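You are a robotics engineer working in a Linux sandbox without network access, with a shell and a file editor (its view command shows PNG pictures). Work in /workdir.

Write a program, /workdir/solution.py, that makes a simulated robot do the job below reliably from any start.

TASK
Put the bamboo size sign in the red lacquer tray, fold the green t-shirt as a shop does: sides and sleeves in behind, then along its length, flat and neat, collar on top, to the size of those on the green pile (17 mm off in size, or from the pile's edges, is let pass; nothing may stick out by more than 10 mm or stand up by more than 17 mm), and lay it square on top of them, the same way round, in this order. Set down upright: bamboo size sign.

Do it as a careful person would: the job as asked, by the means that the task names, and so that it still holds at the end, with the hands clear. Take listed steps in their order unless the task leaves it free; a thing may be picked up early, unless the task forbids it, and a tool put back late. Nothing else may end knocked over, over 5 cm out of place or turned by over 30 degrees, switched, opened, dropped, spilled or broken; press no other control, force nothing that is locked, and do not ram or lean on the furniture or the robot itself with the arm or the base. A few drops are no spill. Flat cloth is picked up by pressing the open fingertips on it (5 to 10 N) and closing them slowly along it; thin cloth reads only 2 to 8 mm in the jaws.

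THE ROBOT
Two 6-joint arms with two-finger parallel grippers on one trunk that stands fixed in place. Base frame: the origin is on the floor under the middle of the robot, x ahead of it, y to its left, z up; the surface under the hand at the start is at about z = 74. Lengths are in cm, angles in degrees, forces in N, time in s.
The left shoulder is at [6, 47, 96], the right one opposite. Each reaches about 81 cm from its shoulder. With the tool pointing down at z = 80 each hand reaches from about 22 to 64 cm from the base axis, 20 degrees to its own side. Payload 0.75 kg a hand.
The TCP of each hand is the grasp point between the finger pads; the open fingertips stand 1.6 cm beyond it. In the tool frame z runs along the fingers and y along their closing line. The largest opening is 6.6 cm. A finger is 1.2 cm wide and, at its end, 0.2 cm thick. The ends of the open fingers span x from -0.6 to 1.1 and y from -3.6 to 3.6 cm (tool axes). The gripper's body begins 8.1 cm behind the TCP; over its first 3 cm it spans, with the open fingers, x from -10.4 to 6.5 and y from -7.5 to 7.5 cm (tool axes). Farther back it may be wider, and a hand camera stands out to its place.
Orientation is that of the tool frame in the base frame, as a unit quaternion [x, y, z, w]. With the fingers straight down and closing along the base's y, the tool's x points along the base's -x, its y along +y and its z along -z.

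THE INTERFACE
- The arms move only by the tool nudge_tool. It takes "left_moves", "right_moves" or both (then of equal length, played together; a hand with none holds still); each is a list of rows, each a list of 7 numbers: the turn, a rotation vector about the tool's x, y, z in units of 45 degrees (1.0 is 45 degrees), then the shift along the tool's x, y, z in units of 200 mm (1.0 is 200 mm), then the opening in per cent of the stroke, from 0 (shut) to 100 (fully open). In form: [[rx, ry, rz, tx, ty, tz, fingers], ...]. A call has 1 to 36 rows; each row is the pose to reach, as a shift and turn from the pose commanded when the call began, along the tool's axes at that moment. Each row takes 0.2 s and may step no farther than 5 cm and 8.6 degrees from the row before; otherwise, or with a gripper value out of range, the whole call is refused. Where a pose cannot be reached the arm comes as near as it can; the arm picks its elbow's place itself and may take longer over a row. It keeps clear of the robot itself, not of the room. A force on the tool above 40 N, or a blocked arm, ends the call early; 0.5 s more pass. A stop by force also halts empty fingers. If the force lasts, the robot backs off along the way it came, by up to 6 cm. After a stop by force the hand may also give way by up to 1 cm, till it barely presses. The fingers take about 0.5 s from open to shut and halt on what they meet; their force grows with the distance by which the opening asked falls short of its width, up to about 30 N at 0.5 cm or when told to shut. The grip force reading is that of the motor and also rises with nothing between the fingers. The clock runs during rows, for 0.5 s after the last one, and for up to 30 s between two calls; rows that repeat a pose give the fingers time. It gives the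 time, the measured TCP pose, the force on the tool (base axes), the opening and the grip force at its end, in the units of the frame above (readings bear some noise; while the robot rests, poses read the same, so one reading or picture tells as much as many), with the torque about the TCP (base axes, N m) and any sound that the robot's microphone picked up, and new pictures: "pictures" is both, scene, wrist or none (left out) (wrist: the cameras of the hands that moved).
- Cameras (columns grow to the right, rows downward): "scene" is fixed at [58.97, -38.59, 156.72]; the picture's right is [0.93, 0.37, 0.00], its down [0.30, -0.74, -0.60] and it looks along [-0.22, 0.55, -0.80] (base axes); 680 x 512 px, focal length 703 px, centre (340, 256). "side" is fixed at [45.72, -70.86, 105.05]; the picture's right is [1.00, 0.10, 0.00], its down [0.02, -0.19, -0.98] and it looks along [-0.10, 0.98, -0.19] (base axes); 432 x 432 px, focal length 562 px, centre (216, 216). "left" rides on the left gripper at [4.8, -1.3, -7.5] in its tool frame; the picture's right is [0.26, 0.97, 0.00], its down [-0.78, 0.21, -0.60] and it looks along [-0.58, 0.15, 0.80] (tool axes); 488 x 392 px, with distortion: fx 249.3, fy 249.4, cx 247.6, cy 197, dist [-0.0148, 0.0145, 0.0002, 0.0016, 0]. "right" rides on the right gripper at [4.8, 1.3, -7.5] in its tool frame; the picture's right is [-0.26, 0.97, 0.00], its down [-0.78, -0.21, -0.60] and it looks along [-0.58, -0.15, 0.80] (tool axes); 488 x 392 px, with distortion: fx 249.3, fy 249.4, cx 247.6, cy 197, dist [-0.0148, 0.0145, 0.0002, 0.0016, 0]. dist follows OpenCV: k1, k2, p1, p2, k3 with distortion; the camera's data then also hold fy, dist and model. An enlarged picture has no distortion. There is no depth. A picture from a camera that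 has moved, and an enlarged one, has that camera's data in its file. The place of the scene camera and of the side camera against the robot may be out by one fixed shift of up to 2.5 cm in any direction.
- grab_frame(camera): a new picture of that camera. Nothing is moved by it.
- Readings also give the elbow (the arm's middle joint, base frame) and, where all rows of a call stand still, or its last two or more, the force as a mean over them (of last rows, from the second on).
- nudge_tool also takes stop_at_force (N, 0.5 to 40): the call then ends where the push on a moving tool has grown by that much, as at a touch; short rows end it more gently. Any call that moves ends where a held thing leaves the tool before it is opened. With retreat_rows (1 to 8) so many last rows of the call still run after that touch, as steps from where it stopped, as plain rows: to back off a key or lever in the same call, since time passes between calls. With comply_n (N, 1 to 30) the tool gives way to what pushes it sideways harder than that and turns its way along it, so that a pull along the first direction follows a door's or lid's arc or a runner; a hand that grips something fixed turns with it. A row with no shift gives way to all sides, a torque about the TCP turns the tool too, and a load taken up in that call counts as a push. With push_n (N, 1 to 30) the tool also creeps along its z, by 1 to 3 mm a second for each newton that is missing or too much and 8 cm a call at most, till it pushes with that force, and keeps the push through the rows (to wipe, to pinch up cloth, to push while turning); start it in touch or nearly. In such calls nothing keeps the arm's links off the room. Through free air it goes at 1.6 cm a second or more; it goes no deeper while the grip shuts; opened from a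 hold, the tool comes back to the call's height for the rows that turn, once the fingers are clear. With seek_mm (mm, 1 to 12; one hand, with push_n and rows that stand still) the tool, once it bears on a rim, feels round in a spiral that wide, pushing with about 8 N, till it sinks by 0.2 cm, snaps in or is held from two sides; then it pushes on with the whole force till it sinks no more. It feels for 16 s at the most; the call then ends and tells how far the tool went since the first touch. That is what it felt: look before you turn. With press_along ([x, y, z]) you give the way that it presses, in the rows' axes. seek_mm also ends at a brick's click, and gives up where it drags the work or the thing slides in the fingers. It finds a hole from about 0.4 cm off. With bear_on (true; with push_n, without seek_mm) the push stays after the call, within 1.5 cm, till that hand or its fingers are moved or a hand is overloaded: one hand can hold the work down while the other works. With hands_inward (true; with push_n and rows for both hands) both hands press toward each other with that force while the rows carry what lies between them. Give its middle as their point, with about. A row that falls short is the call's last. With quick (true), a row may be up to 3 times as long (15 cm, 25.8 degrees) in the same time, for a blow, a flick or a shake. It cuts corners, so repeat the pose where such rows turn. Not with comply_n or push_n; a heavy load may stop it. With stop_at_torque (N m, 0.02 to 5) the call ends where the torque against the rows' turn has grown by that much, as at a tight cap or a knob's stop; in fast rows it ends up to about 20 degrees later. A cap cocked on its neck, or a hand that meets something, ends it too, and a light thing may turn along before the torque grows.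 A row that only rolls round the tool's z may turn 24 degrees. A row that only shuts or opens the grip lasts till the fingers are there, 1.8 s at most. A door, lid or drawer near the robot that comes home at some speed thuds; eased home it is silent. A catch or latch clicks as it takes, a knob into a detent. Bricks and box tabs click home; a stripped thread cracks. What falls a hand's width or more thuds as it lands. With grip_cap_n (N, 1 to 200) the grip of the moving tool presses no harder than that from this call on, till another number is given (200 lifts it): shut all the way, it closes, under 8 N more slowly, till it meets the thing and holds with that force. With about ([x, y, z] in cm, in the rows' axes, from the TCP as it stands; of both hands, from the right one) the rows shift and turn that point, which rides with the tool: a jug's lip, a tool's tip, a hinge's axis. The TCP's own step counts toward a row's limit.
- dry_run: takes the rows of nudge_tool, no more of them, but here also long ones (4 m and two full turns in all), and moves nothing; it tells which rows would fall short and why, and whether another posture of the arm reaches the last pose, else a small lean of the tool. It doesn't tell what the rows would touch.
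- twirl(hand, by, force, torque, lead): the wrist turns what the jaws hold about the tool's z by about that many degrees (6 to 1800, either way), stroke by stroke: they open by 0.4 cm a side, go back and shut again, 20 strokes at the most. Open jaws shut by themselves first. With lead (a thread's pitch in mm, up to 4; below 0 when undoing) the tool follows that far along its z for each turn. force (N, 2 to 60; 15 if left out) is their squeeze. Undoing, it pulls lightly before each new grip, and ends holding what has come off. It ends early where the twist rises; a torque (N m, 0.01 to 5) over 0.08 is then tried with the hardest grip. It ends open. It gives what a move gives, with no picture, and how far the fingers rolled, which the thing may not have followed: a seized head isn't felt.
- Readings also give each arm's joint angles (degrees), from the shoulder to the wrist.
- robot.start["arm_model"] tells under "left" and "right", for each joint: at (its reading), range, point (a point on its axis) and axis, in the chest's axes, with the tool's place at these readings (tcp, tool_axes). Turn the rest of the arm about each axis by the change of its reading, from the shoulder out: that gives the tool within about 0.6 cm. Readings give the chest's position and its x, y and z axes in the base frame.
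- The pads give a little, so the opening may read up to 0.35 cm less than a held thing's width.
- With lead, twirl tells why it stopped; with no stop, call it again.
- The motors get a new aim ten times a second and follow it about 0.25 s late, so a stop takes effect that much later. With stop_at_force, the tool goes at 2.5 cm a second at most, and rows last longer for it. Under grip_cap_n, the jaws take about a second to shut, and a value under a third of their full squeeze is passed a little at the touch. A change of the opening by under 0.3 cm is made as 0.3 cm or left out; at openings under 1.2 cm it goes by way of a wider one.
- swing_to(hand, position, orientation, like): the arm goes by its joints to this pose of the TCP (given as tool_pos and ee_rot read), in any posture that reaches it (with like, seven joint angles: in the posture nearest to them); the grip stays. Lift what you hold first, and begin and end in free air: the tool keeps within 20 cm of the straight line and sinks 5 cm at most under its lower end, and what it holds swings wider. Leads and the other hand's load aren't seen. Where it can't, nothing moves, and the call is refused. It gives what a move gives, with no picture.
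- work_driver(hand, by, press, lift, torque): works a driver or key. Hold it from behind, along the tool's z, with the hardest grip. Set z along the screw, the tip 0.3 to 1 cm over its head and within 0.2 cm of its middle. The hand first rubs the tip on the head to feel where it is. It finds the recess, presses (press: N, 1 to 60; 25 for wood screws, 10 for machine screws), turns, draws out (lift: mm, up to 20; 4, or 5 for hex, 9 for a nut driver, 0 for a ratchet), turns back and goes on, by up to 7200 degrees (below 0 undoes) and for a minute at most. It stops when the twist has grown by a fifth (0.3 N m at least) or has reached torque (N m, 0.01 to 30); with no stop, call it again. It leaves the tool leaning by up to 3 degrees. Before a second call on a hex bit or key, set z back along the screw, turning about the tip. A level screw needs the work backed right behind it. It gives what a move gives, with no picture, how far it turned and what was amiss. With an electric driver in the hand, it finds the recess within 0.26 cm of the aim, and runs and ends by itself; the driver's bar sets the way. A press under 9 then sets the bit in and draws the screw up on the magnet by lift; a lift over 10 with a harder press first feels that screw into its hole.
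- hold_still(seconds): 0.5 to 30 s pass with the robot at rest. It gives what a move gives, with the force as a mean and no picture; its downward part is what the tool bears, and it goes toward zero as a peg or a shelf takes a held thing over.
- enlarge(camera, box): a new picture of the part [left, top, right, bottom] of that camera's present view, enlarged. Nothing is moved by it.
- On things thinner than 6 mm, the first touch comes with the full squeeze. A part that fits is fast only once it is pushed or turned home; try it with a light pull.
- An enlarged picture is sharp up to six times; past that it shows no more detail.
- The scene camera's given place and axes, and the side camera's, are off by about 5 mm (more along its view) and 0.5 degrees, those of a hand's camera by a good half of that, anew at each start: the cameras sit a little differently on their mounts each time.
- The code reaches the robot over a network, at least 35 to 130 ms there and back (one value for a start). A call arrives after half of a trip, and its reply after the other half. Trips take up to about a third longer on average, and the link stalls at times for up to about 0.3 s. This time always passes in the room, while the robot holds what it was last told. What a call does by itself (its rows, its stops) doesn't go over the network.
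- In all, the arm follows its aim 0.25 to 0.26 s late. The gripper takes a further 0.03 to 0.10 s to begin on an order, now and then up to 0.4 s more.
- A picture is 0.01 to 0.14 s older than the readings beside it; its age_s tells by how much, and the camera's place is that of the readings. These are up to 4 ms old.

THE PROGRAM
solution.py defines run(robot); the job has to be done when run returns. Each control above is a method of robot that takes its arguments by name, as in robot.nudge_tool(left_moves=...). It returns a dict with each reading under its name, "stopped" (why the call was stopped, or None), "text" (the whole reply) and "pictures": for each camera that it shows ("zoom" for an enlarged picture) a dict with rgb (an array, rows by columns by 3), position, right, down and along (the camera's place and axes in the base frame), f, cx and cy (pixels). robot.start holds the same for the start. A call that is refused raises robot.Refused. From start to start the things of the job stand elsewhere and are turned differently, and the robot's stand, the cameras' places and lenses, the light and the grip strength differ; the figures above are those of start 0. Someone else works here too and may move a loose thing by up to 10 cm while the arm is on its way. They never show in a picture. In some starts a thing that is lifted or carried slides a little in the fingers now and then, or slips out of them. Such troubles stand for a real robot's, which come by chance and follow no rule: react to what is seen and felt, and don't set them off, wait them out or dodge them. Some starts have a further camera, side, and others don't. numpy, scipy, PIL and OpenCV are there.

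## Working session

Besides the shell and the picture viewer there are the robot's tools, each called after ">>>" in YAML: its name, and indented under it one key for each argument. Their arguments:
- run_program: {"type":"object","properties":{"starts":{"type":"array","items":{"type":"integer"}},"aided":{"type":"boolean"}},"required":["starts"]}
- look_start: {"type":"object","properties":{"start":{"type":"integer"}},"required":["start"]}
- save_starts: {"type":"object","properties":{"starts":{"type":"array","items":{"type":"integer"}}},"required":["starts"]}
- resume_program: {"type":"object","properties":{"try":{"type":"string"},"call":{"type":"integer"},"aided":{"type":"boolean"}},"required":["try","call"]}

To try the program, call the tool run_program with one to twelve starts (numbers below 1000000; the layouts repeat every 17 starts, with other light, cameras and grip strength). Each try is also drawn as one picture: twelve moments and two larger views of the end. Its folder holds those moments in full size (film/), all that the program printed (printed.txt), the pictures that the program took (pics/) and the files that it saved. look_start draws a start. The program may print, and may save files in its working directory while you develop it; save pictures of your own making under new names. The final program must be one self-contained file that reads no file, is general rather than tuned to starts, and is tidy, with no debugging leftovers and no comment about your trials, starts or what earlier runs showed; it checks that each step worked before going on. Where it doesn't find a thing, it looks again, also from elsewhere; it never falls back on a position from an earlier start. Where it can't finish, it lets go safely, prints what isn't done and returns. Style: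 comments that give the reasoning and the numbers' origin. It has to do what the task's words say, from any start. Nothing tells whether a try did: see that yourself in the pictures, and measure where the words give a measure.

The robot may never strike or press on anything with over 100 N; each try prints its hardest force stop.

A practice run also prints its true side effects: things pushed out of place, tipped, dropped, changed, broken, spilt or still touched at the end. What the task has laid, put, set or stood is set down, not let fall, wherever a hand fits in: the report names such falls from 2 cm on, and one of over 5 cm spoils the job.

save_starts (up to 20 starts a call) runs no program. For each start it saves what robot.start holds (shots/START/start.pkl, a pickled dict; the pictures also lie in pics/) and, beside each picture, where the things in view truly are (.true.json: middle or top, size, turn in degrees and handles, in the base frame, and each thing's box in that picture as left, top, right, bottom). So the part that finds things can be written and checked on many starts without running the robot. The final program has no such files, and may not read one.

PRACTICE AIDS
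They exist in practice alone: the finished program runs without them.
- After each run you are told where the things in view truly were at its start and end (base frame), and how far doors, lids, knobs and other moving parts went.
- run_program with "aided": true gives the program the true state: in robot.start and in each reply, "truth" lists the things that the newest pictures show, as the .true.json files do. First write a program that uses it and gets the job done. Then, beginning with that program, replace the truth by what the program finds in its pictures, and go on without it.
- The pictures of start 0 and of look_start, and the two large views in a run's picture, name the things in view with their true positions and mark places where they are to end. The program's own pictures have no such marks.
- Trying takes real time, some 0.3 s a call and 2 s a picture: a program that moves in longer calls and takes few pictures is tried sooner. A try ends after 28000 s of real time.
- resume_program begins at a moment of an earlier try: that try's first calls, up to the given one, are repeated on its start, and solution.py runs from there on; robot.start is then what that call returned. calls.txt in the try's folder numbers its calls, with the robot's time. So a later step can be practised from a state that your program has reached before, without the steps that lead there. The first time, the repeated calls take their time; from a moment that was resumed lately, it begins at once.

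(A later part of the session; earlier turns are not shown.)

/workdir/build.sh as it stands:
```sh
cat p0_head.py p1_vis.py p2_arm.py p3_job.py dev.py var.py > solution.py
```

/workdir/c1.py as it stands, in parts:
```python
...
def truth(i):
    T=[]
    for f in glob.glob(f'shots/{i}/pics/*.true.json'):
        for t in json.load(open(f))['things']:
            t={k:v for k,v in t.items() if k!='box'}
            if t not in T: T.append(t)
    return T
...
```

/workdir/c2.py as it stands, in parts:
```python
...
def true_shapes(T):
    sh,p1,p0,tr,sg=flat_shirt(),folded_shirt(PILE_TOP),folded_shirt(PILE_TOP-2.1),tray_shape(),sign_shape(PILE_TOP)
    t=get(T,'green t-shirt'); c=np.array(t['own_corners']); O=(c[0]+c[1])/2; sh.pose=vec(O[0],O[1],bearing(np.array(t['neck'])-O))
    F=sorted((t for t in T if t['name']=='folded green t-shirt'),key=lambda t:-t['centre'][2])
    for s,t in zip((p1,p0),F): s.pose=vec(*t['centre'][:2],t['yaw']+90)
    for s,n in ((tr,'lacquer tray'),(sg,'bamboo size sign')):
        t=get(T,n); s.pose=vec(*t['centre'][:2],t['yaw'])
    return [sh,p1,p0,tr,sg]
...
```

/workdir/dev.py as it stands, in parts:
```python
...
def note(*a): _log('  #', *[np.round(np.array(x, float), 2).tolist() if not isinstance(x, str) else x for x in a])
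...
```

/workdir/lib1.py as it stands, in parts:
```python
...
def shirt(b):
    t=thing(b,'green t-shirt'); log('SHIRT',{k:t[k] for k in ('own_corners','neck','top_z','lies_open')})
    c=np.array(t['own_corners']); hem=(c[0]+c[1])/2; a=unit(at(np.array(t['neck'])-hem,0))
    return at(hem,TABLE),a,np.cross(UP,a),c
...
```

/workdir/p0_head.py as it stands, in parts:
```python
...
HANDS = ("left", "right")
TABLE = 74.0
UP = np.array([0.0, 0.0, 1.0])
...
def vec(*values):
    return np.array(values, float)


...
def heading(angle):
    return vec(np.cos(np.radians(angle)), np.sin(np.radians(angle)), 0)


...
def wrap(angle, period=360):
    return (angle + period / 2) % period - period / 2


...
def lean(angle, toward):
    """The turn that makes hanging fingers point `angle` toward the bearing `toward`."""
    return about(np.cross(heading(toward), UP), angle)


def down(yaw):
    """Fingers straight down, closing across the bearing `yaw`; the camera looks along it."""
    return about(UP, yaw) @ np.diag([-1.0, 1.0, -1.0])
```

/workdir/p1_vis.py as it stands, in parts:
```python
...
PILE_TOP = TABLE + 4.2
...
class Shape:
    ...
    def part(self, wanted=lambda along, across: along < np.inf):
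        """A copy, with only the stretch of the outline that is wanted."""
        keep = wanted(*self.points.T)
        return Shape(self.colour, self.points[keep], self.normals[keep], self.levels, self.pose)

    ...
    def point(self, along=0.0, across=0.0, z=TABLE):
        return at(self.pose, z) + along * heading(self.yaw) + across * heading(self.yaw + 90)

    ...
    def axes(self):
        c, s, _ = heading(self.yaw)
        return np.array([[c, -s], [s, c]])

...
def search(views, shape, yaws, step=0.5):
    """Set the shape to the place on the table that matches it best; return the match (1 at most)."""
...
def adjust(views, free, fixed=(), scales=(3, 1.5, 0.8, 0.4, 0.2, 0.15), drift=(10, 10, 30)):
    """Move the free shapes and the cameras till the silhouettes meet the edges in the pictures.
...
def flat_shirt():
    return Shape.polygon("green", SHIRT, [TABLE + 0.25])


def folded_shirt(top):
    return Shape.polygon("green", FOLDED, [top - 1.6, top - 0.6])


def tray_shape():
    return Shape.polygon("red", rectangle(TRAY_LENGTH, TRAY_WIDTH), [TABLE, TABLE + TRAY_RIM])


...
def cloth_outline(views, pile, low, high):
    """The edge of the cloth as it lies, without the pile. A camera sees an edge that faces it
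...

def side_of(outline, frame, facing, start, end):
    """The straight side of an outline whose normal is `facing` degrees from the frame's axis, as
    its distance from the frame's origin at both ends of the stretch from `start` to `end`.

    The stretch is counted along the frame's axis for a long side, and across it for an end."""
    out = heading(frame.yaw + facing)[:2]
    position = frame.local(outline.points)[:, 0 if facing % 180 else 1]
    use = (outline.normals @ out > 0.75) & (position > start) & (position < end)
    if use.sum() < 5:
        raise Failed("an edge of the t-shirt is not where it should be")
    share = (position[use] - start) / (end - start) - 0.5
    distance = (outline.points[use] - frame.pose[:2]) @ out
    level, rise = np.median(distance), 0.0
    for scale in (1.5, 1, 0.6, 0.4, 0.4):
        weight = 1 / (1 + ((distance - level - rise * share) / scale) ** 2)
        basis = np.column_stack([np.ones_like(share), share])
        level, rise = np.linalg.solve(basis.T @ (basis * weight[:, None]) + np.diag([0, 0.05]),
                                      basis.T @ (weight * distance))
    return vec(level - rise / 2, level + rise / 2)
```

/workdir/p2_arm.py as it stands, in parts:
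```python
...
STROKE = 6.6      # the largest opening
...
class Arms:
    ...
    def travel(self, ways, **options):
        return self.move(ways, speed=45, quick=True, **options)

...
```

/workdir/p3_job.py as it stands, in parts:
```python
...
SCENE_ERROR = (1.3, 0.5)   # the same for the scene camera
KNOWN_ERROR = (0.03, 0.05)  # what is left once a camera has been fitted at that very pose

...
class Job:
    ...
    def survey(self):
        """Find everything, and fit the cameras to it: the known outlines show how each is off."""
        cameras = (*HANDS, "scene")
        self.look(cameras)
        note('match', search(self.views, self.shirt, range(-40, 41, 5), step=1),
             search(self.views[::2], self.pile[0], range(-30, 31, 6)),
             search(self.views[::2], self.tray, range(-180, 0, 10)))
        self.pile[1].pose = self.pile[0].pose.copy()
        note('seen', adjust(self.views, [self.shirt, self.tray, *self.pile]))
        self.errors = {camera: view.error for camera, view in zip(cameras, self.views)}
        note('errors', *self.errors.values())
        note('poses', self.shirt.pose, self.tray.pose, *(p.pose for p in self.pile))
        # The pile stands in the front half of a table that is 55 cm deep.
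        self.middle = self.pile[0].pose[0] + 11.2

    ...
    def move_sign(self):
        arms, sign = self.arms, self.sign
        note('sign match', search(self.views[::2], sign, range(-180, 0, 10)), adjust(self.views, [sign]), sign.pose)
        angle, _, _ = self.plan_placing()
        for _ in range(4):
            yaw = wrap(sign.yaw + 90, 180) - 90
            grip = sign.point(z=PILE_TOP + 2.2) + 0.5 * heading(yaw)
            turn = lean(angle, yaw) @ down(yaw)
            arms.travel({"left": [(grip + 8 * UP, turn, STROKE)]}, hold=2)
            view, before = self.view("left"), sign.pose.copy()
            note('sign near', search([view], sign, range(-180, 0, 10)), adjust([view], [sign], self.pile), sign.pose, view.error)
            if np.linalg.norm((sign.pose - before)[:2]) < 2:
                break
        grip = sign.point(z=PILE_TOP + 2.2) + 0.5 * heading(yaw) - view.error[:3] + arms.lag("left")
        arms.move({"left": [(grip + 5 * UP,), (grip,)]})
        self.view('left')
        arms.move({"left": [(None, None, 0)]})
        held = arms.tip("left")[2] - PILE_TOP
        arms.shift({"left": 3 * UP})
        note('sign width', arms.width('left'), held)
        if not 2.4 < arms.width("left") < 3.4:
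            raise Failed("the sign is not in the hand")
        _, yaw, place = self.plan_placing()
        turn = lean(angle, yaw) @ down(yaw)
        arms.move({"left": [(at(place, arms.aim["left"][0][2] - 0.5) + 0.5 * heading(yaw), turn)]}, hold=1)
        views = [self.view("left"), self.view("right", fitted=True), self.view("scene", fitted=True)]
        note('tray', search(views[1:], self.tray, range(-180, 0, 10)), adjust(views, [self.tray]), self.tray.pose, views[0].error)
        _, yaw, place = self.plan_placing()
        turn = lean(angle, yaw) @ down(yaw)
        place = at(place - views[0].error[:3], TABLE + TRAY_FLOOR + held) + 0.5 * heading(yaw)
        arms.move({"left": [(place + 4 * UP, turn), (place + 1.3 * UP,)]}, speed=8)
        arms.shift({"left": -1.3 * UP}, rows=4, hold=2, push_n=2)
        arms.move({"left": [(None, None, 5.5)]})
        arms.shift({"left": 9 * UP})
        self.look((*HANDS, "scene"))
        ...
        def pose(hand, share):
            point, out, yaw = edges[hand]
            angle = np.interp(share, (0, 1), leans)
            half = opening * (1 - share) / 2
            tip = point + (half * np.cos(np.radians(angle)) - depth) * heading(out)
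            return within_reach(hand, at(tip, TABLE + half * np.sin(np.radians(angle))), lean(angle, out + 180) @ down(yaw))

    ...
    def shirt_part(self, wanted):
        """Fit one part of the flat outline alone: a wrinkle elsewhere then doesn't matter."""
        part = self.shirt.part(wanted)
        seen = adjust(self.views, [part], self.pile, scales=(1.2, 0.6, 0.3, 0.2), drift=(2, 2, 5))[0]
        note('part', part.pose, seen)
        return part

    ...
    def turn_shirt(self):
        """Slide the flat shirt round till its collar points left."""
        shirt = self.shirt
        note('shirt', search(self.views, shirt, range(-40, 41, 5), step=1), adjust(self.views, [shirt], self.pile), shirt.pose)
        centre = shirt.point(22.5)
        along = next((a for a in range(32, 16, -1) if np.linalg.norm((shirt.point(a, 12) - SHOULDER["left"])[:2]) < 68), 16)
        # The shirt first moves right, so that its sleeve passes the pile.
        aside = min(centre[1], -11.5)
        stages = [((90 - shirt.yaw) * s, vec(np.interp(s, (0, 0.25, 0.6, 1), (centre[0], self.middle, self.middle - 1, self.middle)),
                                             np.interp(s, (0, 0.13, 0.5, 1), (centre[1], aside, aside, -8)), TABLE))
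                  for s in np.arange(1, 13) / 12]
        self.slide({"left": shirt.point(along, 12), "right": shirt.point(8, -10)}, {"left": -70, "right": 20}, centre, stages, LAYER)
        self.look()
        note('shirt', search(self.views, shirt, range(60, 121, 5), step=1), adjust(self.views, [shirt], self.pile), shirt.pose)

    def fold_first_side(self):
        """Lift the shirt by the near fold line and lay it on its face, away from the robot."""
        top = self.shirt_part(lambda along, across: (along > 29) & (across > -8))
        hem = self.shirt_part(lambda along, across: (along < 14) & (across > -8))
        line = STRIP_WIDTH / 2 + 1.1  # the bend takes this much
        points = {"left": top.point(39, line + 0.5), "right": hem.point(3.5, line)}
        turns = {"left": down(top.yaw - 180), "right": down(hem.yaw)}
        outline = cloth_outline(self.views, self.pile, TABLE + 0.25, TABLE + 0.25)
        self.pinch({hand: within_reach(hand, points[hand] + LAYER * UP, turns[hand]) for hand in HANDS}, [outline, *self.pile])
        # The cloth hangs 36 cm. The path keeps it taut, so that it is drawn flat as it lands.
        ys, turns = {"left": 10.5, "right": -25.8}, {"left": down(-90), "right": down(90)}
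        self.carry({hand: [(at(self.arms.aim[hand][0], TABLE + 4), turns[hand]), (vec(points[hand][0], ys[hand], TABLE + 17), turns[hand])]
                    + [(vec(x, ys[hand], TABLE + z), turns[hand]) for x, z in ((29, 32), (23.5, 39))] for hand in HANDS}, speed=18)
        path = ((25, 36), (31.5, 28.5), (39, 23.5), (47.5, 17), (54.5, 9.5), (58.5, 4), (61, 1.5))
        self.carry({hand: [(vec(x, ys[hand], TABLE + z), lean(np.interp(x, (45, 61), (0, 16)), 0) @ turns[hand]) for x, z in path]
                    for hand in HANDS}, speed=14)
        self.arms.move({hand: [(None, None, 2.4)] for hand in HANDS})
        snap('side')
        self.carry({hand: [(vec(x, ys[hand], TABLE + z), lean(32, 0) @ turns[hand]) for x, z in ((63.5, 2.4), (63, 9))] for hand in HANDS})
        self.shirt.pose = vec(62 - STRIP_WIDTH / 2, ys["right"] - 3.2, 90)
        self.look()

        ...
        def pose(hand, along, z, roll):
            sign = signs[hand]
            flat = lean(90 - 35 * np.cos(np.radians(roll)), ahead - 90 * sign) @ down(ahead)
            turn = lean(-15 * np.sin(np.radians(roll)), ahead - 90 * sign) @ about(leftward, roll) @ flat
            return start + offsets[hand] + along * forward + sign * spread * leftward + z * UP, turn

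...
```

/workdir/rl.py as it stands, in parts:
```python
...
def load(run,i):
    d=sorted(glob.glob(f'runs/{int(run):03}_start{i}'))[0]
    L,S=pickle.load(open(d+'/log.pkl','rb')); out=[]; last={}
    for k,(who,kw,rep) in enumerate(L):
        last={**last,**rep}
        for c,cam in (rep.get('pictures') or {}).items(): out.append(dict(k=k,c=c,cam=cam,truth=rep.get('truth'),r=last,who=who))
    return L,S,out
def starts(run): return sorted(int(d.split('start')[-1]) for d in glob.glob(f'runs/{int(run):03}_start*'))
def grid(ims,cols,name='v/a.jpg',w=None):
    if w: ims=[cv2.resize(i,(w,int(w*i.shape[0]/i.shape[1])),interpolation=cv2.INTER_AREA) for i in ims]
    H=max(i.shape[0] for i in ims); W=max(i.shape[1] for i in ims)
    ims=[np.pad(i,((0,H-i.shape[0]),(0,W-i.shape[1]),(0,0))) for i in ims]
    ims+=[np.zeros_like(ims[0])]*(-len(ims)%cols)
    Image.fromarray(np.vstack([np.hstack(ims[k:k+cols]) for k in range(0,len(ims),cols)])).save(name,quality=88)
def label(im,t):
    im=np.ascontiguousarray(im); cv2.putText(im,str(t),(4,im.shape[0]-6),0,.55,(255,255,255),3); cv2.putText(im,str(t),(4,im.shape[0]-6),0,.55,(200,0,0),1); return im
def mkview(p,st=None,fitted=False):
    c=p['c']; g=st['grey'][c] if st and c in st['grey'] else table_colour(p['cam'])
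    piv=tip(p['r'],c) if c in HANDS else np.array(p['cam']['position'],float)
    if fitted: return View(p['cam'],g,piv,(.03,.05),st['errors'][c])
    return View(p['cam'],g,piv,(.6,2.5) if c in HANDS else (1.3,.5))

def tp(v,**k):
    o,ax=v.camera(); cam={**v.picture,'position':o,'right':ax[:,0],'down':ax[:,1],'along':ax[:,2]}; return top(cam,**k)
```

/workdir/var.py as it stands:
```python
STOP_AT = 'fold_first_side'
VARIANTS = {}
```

```bash
cd /workdir && python3 - <<'EOF'
def rep(f,a,b):
    s=open(f).read(); assert s.count(a)==1,(a,s.count(a)); open(f,'w').write(s.replace(a,b))
open('ed.py','w').write('''def rep(f,a,b):
    s=open(f).read(); assert s.count(a)==1,(a,s.count(a)); open(f,'w').write(s.replace(a,b))
def between(f,a,b,new):
    s=open(f).read(); i=s.index(a); j=s.index(b,i+1); open(f,'w').write(s[:i]+new+s[j:])
''')
from ed import *
rep('p1_vis.py','def side_of(','''def lay_along(shape, outline, reach=8, swing=28):
    """Move the shape, by up to `reach` cm and `swing` degrees, to where it best follows the outline."""
    tree = cKDTree(np.hstack([outline.points, 2 * outline.normals]))
    shifts = np.mgrid[-reach:reach + 1, -reach:reach + 1].reshape(2, -1).T
    middle = shape.points.mean(0)
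    places, first = shape.point(*middle)[:2] + shifts, shape.yaw
    best = np.inf, None
    for twist in range(-swing, swing + 1, 4):
        shape.pose[2] = first + twist
        points = places[:, None] + (shape.points[::7] - middle) @ shape.axes().T
        normals = np.broadcast_to(2 * shape.normals[::7] @ shape.axes().T, points.shape)
        misses = tree.query(np.concatenate([points, normals], -1), distance_upper_bound=1.5)[0].clip(0, 1.5)
        # Of equal fits, the nearest is taken.
        costs = misses.mean(1) + 0.005 * np.hypot(*shifts.T) + 0.001 * abs(twist)
        if costs.min() < best[0]:
            best = costs.min(), vec(*(places[costs.argmin()] - shape.axes() @ middle), shape.yaw)
    shape.pose = best[1]


def side_of(''')
J='p3_job.py'
rep(J,"""        self.errors = {camera: view.error for camera, view in zip(cameras, self.views)}
""","""        for camera, view in zip(cameras, self.views):
            view.expected, view.spread = view.error.copy(), np.repeat(KNOWN_ERROR, 3)
            self.errors[camera] = view.expected
""")
rep(J,"KNOWN_ERROR = (0.03, 0.05)","KNOWN_ERROR = (0.05, 0.1)")
rep(J,"        self.pile[1].pose = self.pile[0].pose.copy()\n","        self.pile[1].pose = self.pile[0].pose + (1, -0.7, -2)\n")
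between(J,"        for _ in range(4):\n            yaw = wrap(sign.yaw","        grip = sign.point(z=PILE_TOP + 2.2) + 0.5 * heading(yaw) - view","""        yaw = wrap(sign.yaw + 90, 180) - 90
        grip = sign.point(z=PILE_TOP + 2.2) + 0.5 * heading(yaw)
        turn = lean(angle, yaw) @ down(yaw)
        arms.travel({"left": [(grip + 8 * UP - 4 * heading(yaw), turn, STROKE)]}, hold=2)
        view = self.view("left")
        note('sign near', adjust([view], [sign], self.pile, drift=(0.5, 0.5, 3)), sign.pose, view.error)
""")
rep(J,"note('tray', search(views[1:], self.tray, range(-180, 0, 10)), adjust(views, [self.tray]), self.tray.pose, views[0].error)",
"note('tray', adjust(views, [self.tray], scales=(1.2, 0.6, 0.3, 0.2), drift=(0.3, 0.3, 2)), self.tray.pose, views[0].error)")
rep(J,"< 68), 16)","< 69.5), 16)")
rep(J,"""        part = self.shirt.part(wanted)
""","""        part = self.shirt.part(wanted)
        lay_along(part, cloth_outline(self.views, self.pile, TABLE + 0.25, TABLE + 0.25))
""")
rep(J,"(along < 14) & (across > -8))","(along < 9) & (across > -17))")
EOF
cat > t9.py <<'EOF'
from rl import *
ims=[]
for i in starts(9):
    L,S,P=load(9,i); st=S[1][2]
    V=[mkview(p,st) for p in P if p['k'] in(2,3,4)]
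    sh,tr=flat_shirt(),tray_shape(); pile=[folded_shirt(PILE_TOP),folded_shirt(PILE_TOP-2.1)]
    search(V,sh,range(-40,41,5),step=1);search(V[::2],pile[0],range(-30,31,6));search(V[::2],tr,range(-180,0,10))
    pile[1].pose=pile[0].pose+(1,-.7,-2); adjust(V,[sh,tr,*pile]); st['errors']={c:v.error.copy() for c,v in zip(('left','right','scene'),V)}
    ts=true_shapes(truth(i)); o=f'{i} pile {(pile[0].pose-ts[1].pose).round(1)}'
    V=[mkview(p,st,True) for p in P[-2:]]
    search(V,sh,range(60,121,5),step=1); adjust(V,[sh],pile); parts=[]
    for w in (lambda a,b:(a>29)&(b>-8),lambda a,b:(a<9)):
        p=sh.part(w); t=time.time(); lay_along(p,cloth_outline(V,pile,74.25,74.25)); q=adjust(V,[p],pile,scales=(1.2,.6,.3,.2),drift=(2,2,5))[0]; parts.append(p); o+=f' {p.pose.round(1)} {q:.2f} {time.time()-t:.2f}s'
    t=get(P[-1]['truth'],'green t-shirt')
    print(o,(parts[0].point(43.8)-t['neck']).round(1)[:2],(parts[1].point(0,16.55)-t['own_corners'][0]).round(1)[:2])
    A,B=[tp(v,s=5,x0=10,x1=75,y0=-45,y1=48) for v in V]; A[:,260:]=B[:,260:]
    for p in parts+pile[:1]:
        for x,y in (p.points@p.axes().T+p.pose[:2])[::3]: A[int((75-x)*5),int((48-y)*5)]=(255,0,255)
    ims.append(label(A,i))
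grid(ims[4:],4)
EOF
python3 t9.py; echo "STOP_AT = None
VARIANTS = {}" > var.py; sh build.sh; python3 mock.py q 0 8 10 12 16 14
```

```text
0 pile [ 0.1  0.1 -0.2] [ 35.5 -32.   71.4] 1.00 0.07s [ 41.9 -29.5  83.5] 1.00 0.08s [ 0.2 -0.2] [-0.   0.3]
5 pile [ 0.3  0.2 -0.4] [ 40.  -32.5  80. ] 1.00 0.07s [ 42.9 -30.6  87. ] 1.00 0.07s [ 0.5 -0.2] [0.3 0.2]
6 pile [ 0.2 -0.   0.6] [ 38.4 -31.6  76.2] 1.00 0.07s [ 42.7 -30.   82.7] 1.00 0.07s [ 0.5 -0.3] [0.  0.1]
8 pile [ 0.1  0.6 -0.9] [ 39.4 -30.3  85.6] 0.78 0.07s [ 41.2 -29.5  87.3] 1.00 0.07s [0.4 0.2] [-0.2  0.6]
13 pile [-0.3  0.5  1. ] [ 34.5 -33.2  68.7] 1.00 0.06s [ 43.5 -29.6  87.1] 1.00 0.07s [0.1 0.3] [0.3 0.3]
14 pile [0.  0.2 0.4] [ 36.8 -32.1  74.7] 1.00 0.07s [ 42.  -29.9  83.6] 1.00 0.07s [ 0.4 -0.1] [0.4 0.2]
15 pile [ 0.2 -0.3  1.1] [ 33.3 -33.8  67. ] 1.00 0.07s [ 42.5 -30.7  84.5] 1.00 0.07s [ 0.5 -0.5] [ 0.5 -0.2]
18 pile [0.1 0.1 0.4] [ 36.5 -32.3  74.7] 1.00 0.07s [ 39.  -30.6  80.7] 1.00 0.07s [ 0.4 -0.3] [0.1 0.1]
19 pile [ 0.3 -0.1  0.6] [ 41.3 -30.9  80.4] 1.00 0.07s [ 43.5 -29.8  84.4] 1.00 0.07s [ 0.7 -0.4] [0.3 0.1]
29 pile [-0.1  0.6  0.5] [ 37.7 -32.4  65.7] 1.00 0.07s [ 43.3 -30.6  77. ] 1.00 0.07s [0.4 0.2] [0.2 0.6]
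44 pile [0.2 0.3 0.2] [ 32.1 -32.6  49.2] 1.00 0.06s [ 44.3 -30.1  75.5] 1.00 0.07s [ 0.8 -0.2] [0.4 0.4]
50 pile [-0.1 -0.4  1.2] [ 30.1 -33.2  47.7] 1.00 0.06s [ 42.7 -30.5  75.6] 1.00 0.07s [ 0.7 -0.6] [ 0.6 -0.4]
0 sim time 123 {'move_sign l wall': 1.3, 'fold_second_side l platform': 1.3, 'fold_in_half l pile': 1.1, 'lay_on_pile l table': 1.5}
8 sim time 122 {'turn_shirt r platform': 1.3, 'fold_second_side l platform': 1.3, 'fold_in_half l pile': 1.0, 'lay_on_pile l table': 1.5}
10 sim time 122 {'fold_second_side l platform': 1.3, 'fold_in_half l jump': 0.4, 'fold_in_half l platform': 0.9, 'fold_in_half l pile': 1.2, 'lay_on_pile l table': 1.5}
12 sim time 122 {'fold_second_side l platform': 1.3, 'fold_in_half l pile': 1.2, 'lay_on_pile l table': 1.5}
16 sim time 122 {'fold_second_side l platform': 1.3, 'fold_in_half l pile': 1.0, 'fold_in_half r platform': 1.3, 'lay_on_pile l table': 1.5}
14 sim time 122 {'fold_second_side l platform': 1.2, 'fold_in_half l pile': 1.1, 'lay_on_pile l table': 1.5}
```

```bash
cd /workdir && cat > var.py <<'EOF'
STOP_AT = None
VARIANTS = {5: dict(skew=15, lift=10), 6: dict(arc=0.85, top=24.5), 19: dict(sleeve_lean=25, hem_lean=20, depth=4.5), 39: dict(skew=0, arc=0.55, lift=14)}
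EOF
sh build.sh
```

```text
(no output)
```

>>> run_program:
  starts: [0,5,6,18,19,29,39,44]
  aided: true

```text
start 0: the program ran to its end; ended at 139 s after 119 calls; force stops 0; side effects: none; picture: runs/010_start0/film.png
truly, at the start (base frame, cm): bamboo size sign middle [33.2, 31.3, 80.9], turned -83.0 degrees; red lacquer tray top [64.4, 30.9, 74.5], turned -81.0 degrees; green t-shirt middle [44.7, -6.5, 74.2], its own corners (two of the hem, then the upper outer ends) [[21.9, 10.6, 74.2], [21.2, -22.7, 74.2], [55.7, -32.0, 74.3], [56.7, 18.5, 74.3]], the middle of its top edge [65.0, -6.9, 74.2], 100% lying open; folded green t-shirt middle [33.5, 31.7, 77.1], turned -87.0 degrees; folded green t-shirt middle [34.7, 31.1, 75.0], turned -90.0 degrees; tea towel middle [37.4, 58.1, 75.4], its own corners [[40.0, 56.5, 74.1], [45.5, 52.7, 74.1], [32.6, 50.9, 74.1], [26.9, 67.8, 74.7]], 37% lying open; lacquer tray middle [64.4, 30.9, 74.6], turned -81.0 degrees
truly, at the end (base frame, cm): bamboo size sign middle [64.6, 30.8, 77.2], turned -70.0 degrees; red lacquer tray top [64.4, 30.9, 74.5], turned -81.0 degrees; green t-shirt middle [33.3, 24.8, 77.9], its own corners (two of the hem, then the upper outer ends) [[45.3, 17.8, 75.8], [41.4, 13.3, 75.2], [28.6, 16.6, 75.9], [34.6, 38.8, 79.0]], the middle of its top edge [42.2, 26.9, 78.8], 35% lying open; folded green t-shirt middle [33.6, 31.8, 77.1], turned -88.0 degrees; folded green t-shirt middle [34.7, 31.1, 75.0], turned -90.0 degrees

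start 5: the program ran to its end; ended at 139 s after 119 calls; force stops 0; side effects: none; picture: runs/010_start5/film.png
truly, at the start (base frame, cm): bamboo size sign middle [32.7, 32.5, 80.9], turned -82.0 degrees; red lacquer tray top [59.1, 37.2, 74.5], turned -91.0 degrees; green t-shirt middle [48.6, -7.7, 74.2], its own corners (two of the hem, then the upper outer ends) [[27.1, 11.1, 74.2], [24.0, -22.1, 74.2], [57.7, -33.8, 74.3], [62.4, 16.4, 74.3]], the middle of its top edge [68.8, -9.5, 74.2], 100% lying open; folded green t-shirt middle [33.0, 32.9, 77.1], turned -86.0 degrees; folded green t-shirt middle [34.4, 32.4, 75.0], turned -88.0 degrees; lacquer tray middle [59.1, 37.2, 74.6], turned -91.0 degrees; tea towel middle [37.4, 58.1, 75.4], its own corners [[40.0, 56.5, 74.1], [45.5, 52.7, 74.1], [32.6, 50.9, 74.1], [26.9, 67.8, 74.7]], 37% lying open
truly, at the end (base frame, cm): bamboo size sign middle [59.6, 36.7, 77.2], turned -72.0 degrees; red lacquer tray top [59.1, 37.2, 74.5], turned -91.0 degrees; green t-shirt middle [33.8, 24.4, 77.6], its own corners (two of the hem, then the upper outer ends) [[46.4, 16.6, 75.8], [39.0, 9.8, 75.4], [28.9, 15.4, 75.5], [36.4, 35.3, 78.8]], the middle of its top edge [42.1, 27.8, 78.7], 37% lying open; folded green t-shirt middle [33.0, 32.9, 77.1], turned -86.0 degrees; folded green t-shirt middle [34.4, 32.4, 75.0], turned -88.0 degrees

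start 6: the program ran to its end; ended at 142 s after 119 calls; force stops 0; side effects: none; picture: runs/010_start6/film.png
truly, at the start (base frame, cm): bamboo size sign middle [33.4, 32.3, 80.9], turned -81.0 degrees; red lacquer tray top [58.5, 34.1, 74.5], turned -100.0 degrees; green t-shirt middle [47.4, -5.6, 74.2], its own corners (two of the hem, then the upper outer ends) [[25.5, 12.8, 74.2], [23.1, -20.4, 74.2], [57.0, -31.5, 74.3], [60.5, 18.7, 74.3]], the middle of its top edge [67.6, -7.0, 74.2], 100% lying open; folded green t-shirt middle [33.7, 32.6, 77.1], turned -85.0 degrees; folded green t-shirt middle [35.0, 32.2, 75.0], turned -87.0 degrees; lacquer tray middle [58.5, 34.1, 74.6], turned -100.0 degrees; tea towel middle [37.4, 58.1, 75.4], its own corners [[40.0, 56.5, 74.1], [45.5, 52.7, 74.1], [32.6, 50.9, 74.1], [26.9, 67.8, 74.7]], 37% lying open
truly, at the end (base frame, cm): bamboo size sign middle [57.8, 34.4, 77.2], turned -89.0 degrees; red lacquer tray top [58.5, 34.1, 74.5], turned -100.0 degrees; green t-shirt middle [34.8, 24.9, 77.7], its own corners (two of the hem, then the upper outer ends) [[45.3, 15.4, 75.8], [40.9, 11.0, 75.0], [30.1, 16.5, 75.7], [34.8, 37.7, 78.8]], the middle of its top edge [43.5, 30.4, 78.3], 37% lying open; folded green t-shirt middle [33.7, 32.6, 77.1], turned -85.0 degrees; folded green t-shirt middle [35.0, 32.2, 75.0], turned -87.0 degrees

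start 18: the program ran to its end; ended at 135 s after 119 calls; force stops 1, the hardest at 40 N; side effects: ts pile was pushed out of place; picture: runs/010_start18/film.png
truly, at the start (base frame, cm): bamboo size sign middle [32.7, 29.7, 80.9], turned -89.0 degrees; red lacquer tray top [58.6, 30.2, 74.5], turned -65.0 degrees; green t-shirt middle [46.5, -10.8, 74.2], its own corners (two of the hem, then the upper outer ends) [[23.5, 6.0, 74.2], [23.2, -27.2, 74.2], [57.8, -36.1, 74.3], [58.2, 14.3, 74.3]], the middle of its top edge [66.8, -11.0, 74.2], 100% lying open; folded green t-shirt middle [33.0, 30.0, 77.1], turned -93.0 degrees; folded green t-shirt middle [34.0, 28.9, 75.0], turned -96.0 degrees; lacquer tray middle [58.6, 30.2, 74.6], turned -65.0 degrees; tea towel middle [37.4, 53.1, 75.4], its own corners [[40.0, 51.5, 74.1], [45.5, 47.7, 74.1], [32.6, 45.9, 74.1], [26.9, 62.8, 74.7]], 37% lying open
truly, at the end (base frame, cm): bamboo size sign middle [59.3, 29.4, 77.2], turned -64.0 degrees; red lacquer tray top [58.6, 30.2, 74.5], turned -65.0 degrees; green t-shirt middle [32.4, 5.1, 75.6], its own corners (two of the hem, then the upper outer ends) [[45.2, 8.4, 74.5], [26.7, -7.4, 74.2], [28.9, 11.8, 74.6], [40.5, 10.9, 74.6]], the middle of its top edge [44.4, 8.9, 74.2], 33% lying open; folded green t-shirt middle [29.6, 25.9, 77.1], turned -79.0 degrees; folded green t-shirt middle [30.0, 26.8, 75.0], turned -80.0 degrees; tea towel middle [37.4, 53.1, 75.4], its own corners [[40.0, 51.5, 74.1], [45.5, 47.7, 74.1], [32.6, 45.9, 74.1], [26.9, 62.8, 74.7]], 37% lying open

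start 19: the program ran to its end; ended at 132 s after 119 calls; force stops 0; side effects: none; picture: runs/010_start19/film.png
truly, at the start (base frame, cm): bamboo size sign middle [33.1, 32.9, 80.9], turned -81.0 degrees; red lacquer tray top [63.3, 33.7, 74.5], turned -67.0 degrees; green t-shirt middle [47.5, -6.2, 74.2], its own corners (two of the hem, then the upper outer ends) [[24.6, 10.7, 74.2], [24.2, -22.6, 74.2], [58.7, -31.6, 74.3], [59.2, 18.9, 74.2]], the middle of its top edge [67.8, -6.5, 74.2], 100% lying open; folded green t-shirt middle [33.4, 33.3, 77.1], turned -85.0 degrees; folded green t-shirt middle [34.8, 32.9, 75.0], turned -87.0 degrees; tea towel middle [37.4, 58.1, 75.4], its own corners [[40.0, 56.5, 74.1], [45.5, 52.7, 74.1], [32.6, 50.9, 74.1], [26.9, 67.8, 74.7]], 37% lying open; lacquer tray middle [63.3, 33.7, 74.6], turned -67.0 degrees
truly, at the end (base frame, cm): bamboo size sign middle [64.4, 33.0, 77.2], turned -65.0 degrees; red lacquer tray top [63.3, 33.7, 74.5], turned -67.0 degrees; green t-shirt middle [34.2, 25.3, 77.8], its own corners (two of the hem, then the upper outer ends) [[48.4, 21.7, 75.5], [39.9, 12.1, 75.3], [28.4, 15.2, 77.3], [34.3, 39.4, 79.8]], the middle of its top edge [42.0, 28.7, 78.3], 35% lying open; folded green t-shirt middle [33.4, 33.3, 77.1], turned -85.0 degrees; folded green t-shirt middle [34.8, 32.9, 75.0], turned -87.0 degrees

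start 29: the program ran to its end; ended at 138 s after 119 calls; force stops 0; side effects: none; picture: runs/010_start29/film.png
truly, at the start (base frame, cm): bamboo size sign middle [38.3, 30.3, 80.9], turned -87.0 degrees; red lacquer tray top [60.5, 34.6, 74.5], turned -98.0 degrees; green t-shirt middle [49.4, -10.7, 74.2], its own corners (two of the hem, then the upper outer ends) [[27.4, 7.4, 74.2], [25.2, -25.8, 74.2], [59.2, -36.7, 74.3], [62.5, 13.7, 74.3]], the middle of its top edge [69.7, -12.1, 74.2], 100% lying open; folded green t-shirt middle [38.7, 30.6, 77.1], turned -91.0 degrees; folded green t-shirt middle [39.7, 29.7, 75.0], turned -93.0 degrees; lacquer tray middle [60.5, 34.6, 74.6], turned -98.0 degrees; tea towel middle [42.4, 53.1, 75.4], its own corners [[45.0, 51.5, 74.1], [50.5, 47.7, 74.1], [37.6, 45.9, 74.1], [31.9, 62.8, 74.7]], 37% lying open
truly, at the end (base frame, cm): bamboo size sign middle [60.4, 34.6, 77.2], turned -75.0 degrees; red lacquer tray top [60.5, 34.6, 74.5], turned -98.0 degrees; green t-shirt middle [38.0, 21.2, 77.3], its own corners (two of the hem, then the upper outer ends) [[51.9, 12.5, 74.5], [34.4, 0.8, 74.2], [34.7, 16.0, 74.5], [39.7, 35.6, 79.3]], the middle of its top edge [47.4, 26.8, 78.3], 43% lying open; folded green t-shirt middle [38.7, 30.6, 77.1], turned -91.0 degrees; folded green t-shirt middle [39.7, 29.7, 75.0], turned -93.0 degrees

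start 39: the program ran to its end; ended at 131 s after 119 calls; force stops 0; side effects: none; picture: runs/010_start39/film.png
truly, at the start (base frame, cm): bamboo size sign middle [32.7, 32.5, 80.9], turned -82.0 degrees; red lacquer tray top [59.1, 37.2, 74.5], turned -91.0 degrees; green t-shirt middle [48.6, -7.7, 74.2], its own corners (two of the hem, then the upper outer ends) [[27.1, 11.1, 74.2], [24.0, -22.1, 74.2], [57.7, -33.8, 74.3], [62.4, 16.4, 74.3]], the middle of its top edge [68.8, -9.5, 74.2], 100% lying open; folded green t-shirt middle [33.0, 32.9, 77.1], turned -86.0 degrees; folded green t-shirt middle [34.4, 32.4, 75.0], turned -88.0 degrees; lacquer tray middle [59.1, 37.2, 74.6], turned -91.0 degrees; tea towel middle [37.4, 58.1, 75.4], its own corners [[40.0, 56.5, 74.1], [45.5, 52.7, 74.1], [32.6, 50.9, 74.1], [26.9, 67.8, 74.7]], 37% lying open
truly, at the end (base frame, cm): bamboo size sign middle [59.6, 36.6, 77.2], turned -72.0 degrees; red lacquer tray top [59.1, 37.2, 74.5], turned -91.0 degrees; green t-shirt middle [33.9, 24.4, 77.6], its own corners (two of the hem, then the upper outer ends) [[45.4, 16.7, 75.5], [40.9, 10.6, 75.3], [30.8, 15.1, 75.3], [34.8, 35.7, 80.2]], the middle of its top edge [41.4, 27.8, 79.5], 37% lying open; folded green t-shirt middle [33.0, 32.9, 77.1], turned -86.0 degrees; folded green t-shirt middle [34.4, 32.4, 75.0], turned -88.0 degrees

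start 44: the program ran to its end; ended at 95 s after 70 calls; force stops 0; side effects: none; picture: runs/010_start44/film.png
truly, at the start (base frame, cm): bamboo size sign middle [37.9, 29.6, 80.9], turned -79.0 degrees; red lacquer tray top [62.3, 30.3, 74.5], turned -81.0 degrees; green t-shirt middle [51.0, -12.2, 74.2], its own corners (two of the hem, then the upper outer ends) [[30.7, 7.8, 74.2], [25.6, -25.1, 74.2], [58.4, -38.8, 74.2], [66.2, 11.0, 74.3]], the middle of its top edge [71.1, -15.3, 74.2], 100% lying open; folded green t-shirt middle [38.1, 29.9, 77.1], turned -83.0 degrees; folded green t-shirt middle [39.5, 29.7, 75.0], turned -86.0 degrees; tea towel middle [42.4, 53.1, 75.4], its own corners [[45.0, 51.5, 74.1], [50.5, 47.7, 74.1], [37.6, 45.9, 74.1], [31.9, 62.8, 74.7]], 37% lying open; lacquer tray middle [62.3, 30.3, 74.6], turned -81.0 degrees
truly, at the end (base frame, cm): bamboo size sign middle [63.1, 29.9, 77.2], turned -73.0 degrees; red lacquer tray top [62.3, 30.3, 74.5], turned -81.0 degrees; green t-shirt middle [43.8, -2.9, 74.6], its own corners (two of the hem, then the upper outer ends) [[66.1, 3.2, 74.8], [66.8, -2.9, 75.6], [32.4, 3.0, 75.5], [33.1, -9.2, 75.1]], the middle of its top edge [24.2, -6.6, 74.2], 52% lying open; folded green t-shirt middle [38.1, 29.9, 77.1], turned -83.0 degrees; folded green t-shirt middle [39.5, 29.7, 75.0], turned -86.0 degrees
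```

```bash
cd /workdir; cat > tops.py <<'EOF'
"""python3 tops.py RUN scale stage,stage starts... : top views at the lookout after each stage"""
from rl import *
run=int(sys.argv[1]); s=float(sys.argv[2]); names=sys.argv[3].split(','); ims=[]
I=list(map(int,sys.argv[4:])) or starts(run)
for n in names:
  for i in I:
    L,S,P=load(run,i); st=S[1][2]
    k=[j for j,x in enumerate(S) if n in x[0]]
    Q=[]
    if k:
        lo=S[k[0]][1]; hi=S[k[0]+1][1] if k[0]+1<len(S) else 1e9
        Q=[p for p in P if lo<p['k']<=hi and 'look' in p['who'] and p['c'] in HANDS][-2:]
    if len(Q)<2: ims.append(np.zeros((9,9,3),np.uint8)); continue
    y0,y1=(-36,22) if n in('first','second','turn_shirt') else (-5,53) if n=='lay' else (-26,32)
    A,B=[tp(mkview(p,st,True),s=s,x0=16,x1=72,y0=y0,y1=y1,z=78.2 if n=='lay' else 74.8) for p in Q]
    c=int((y1+(8 if n in('first','second','turn_shirt') else 22))*s); A[:,c:]=B[:,c:]; ims.append(label(A,f'{i} {n}'))
grid(ims,min(len(I),max(1,int(1950/(58*s)))))
EOF
python3 tops.py 10 8 first,second
```

```text
(no output)
```

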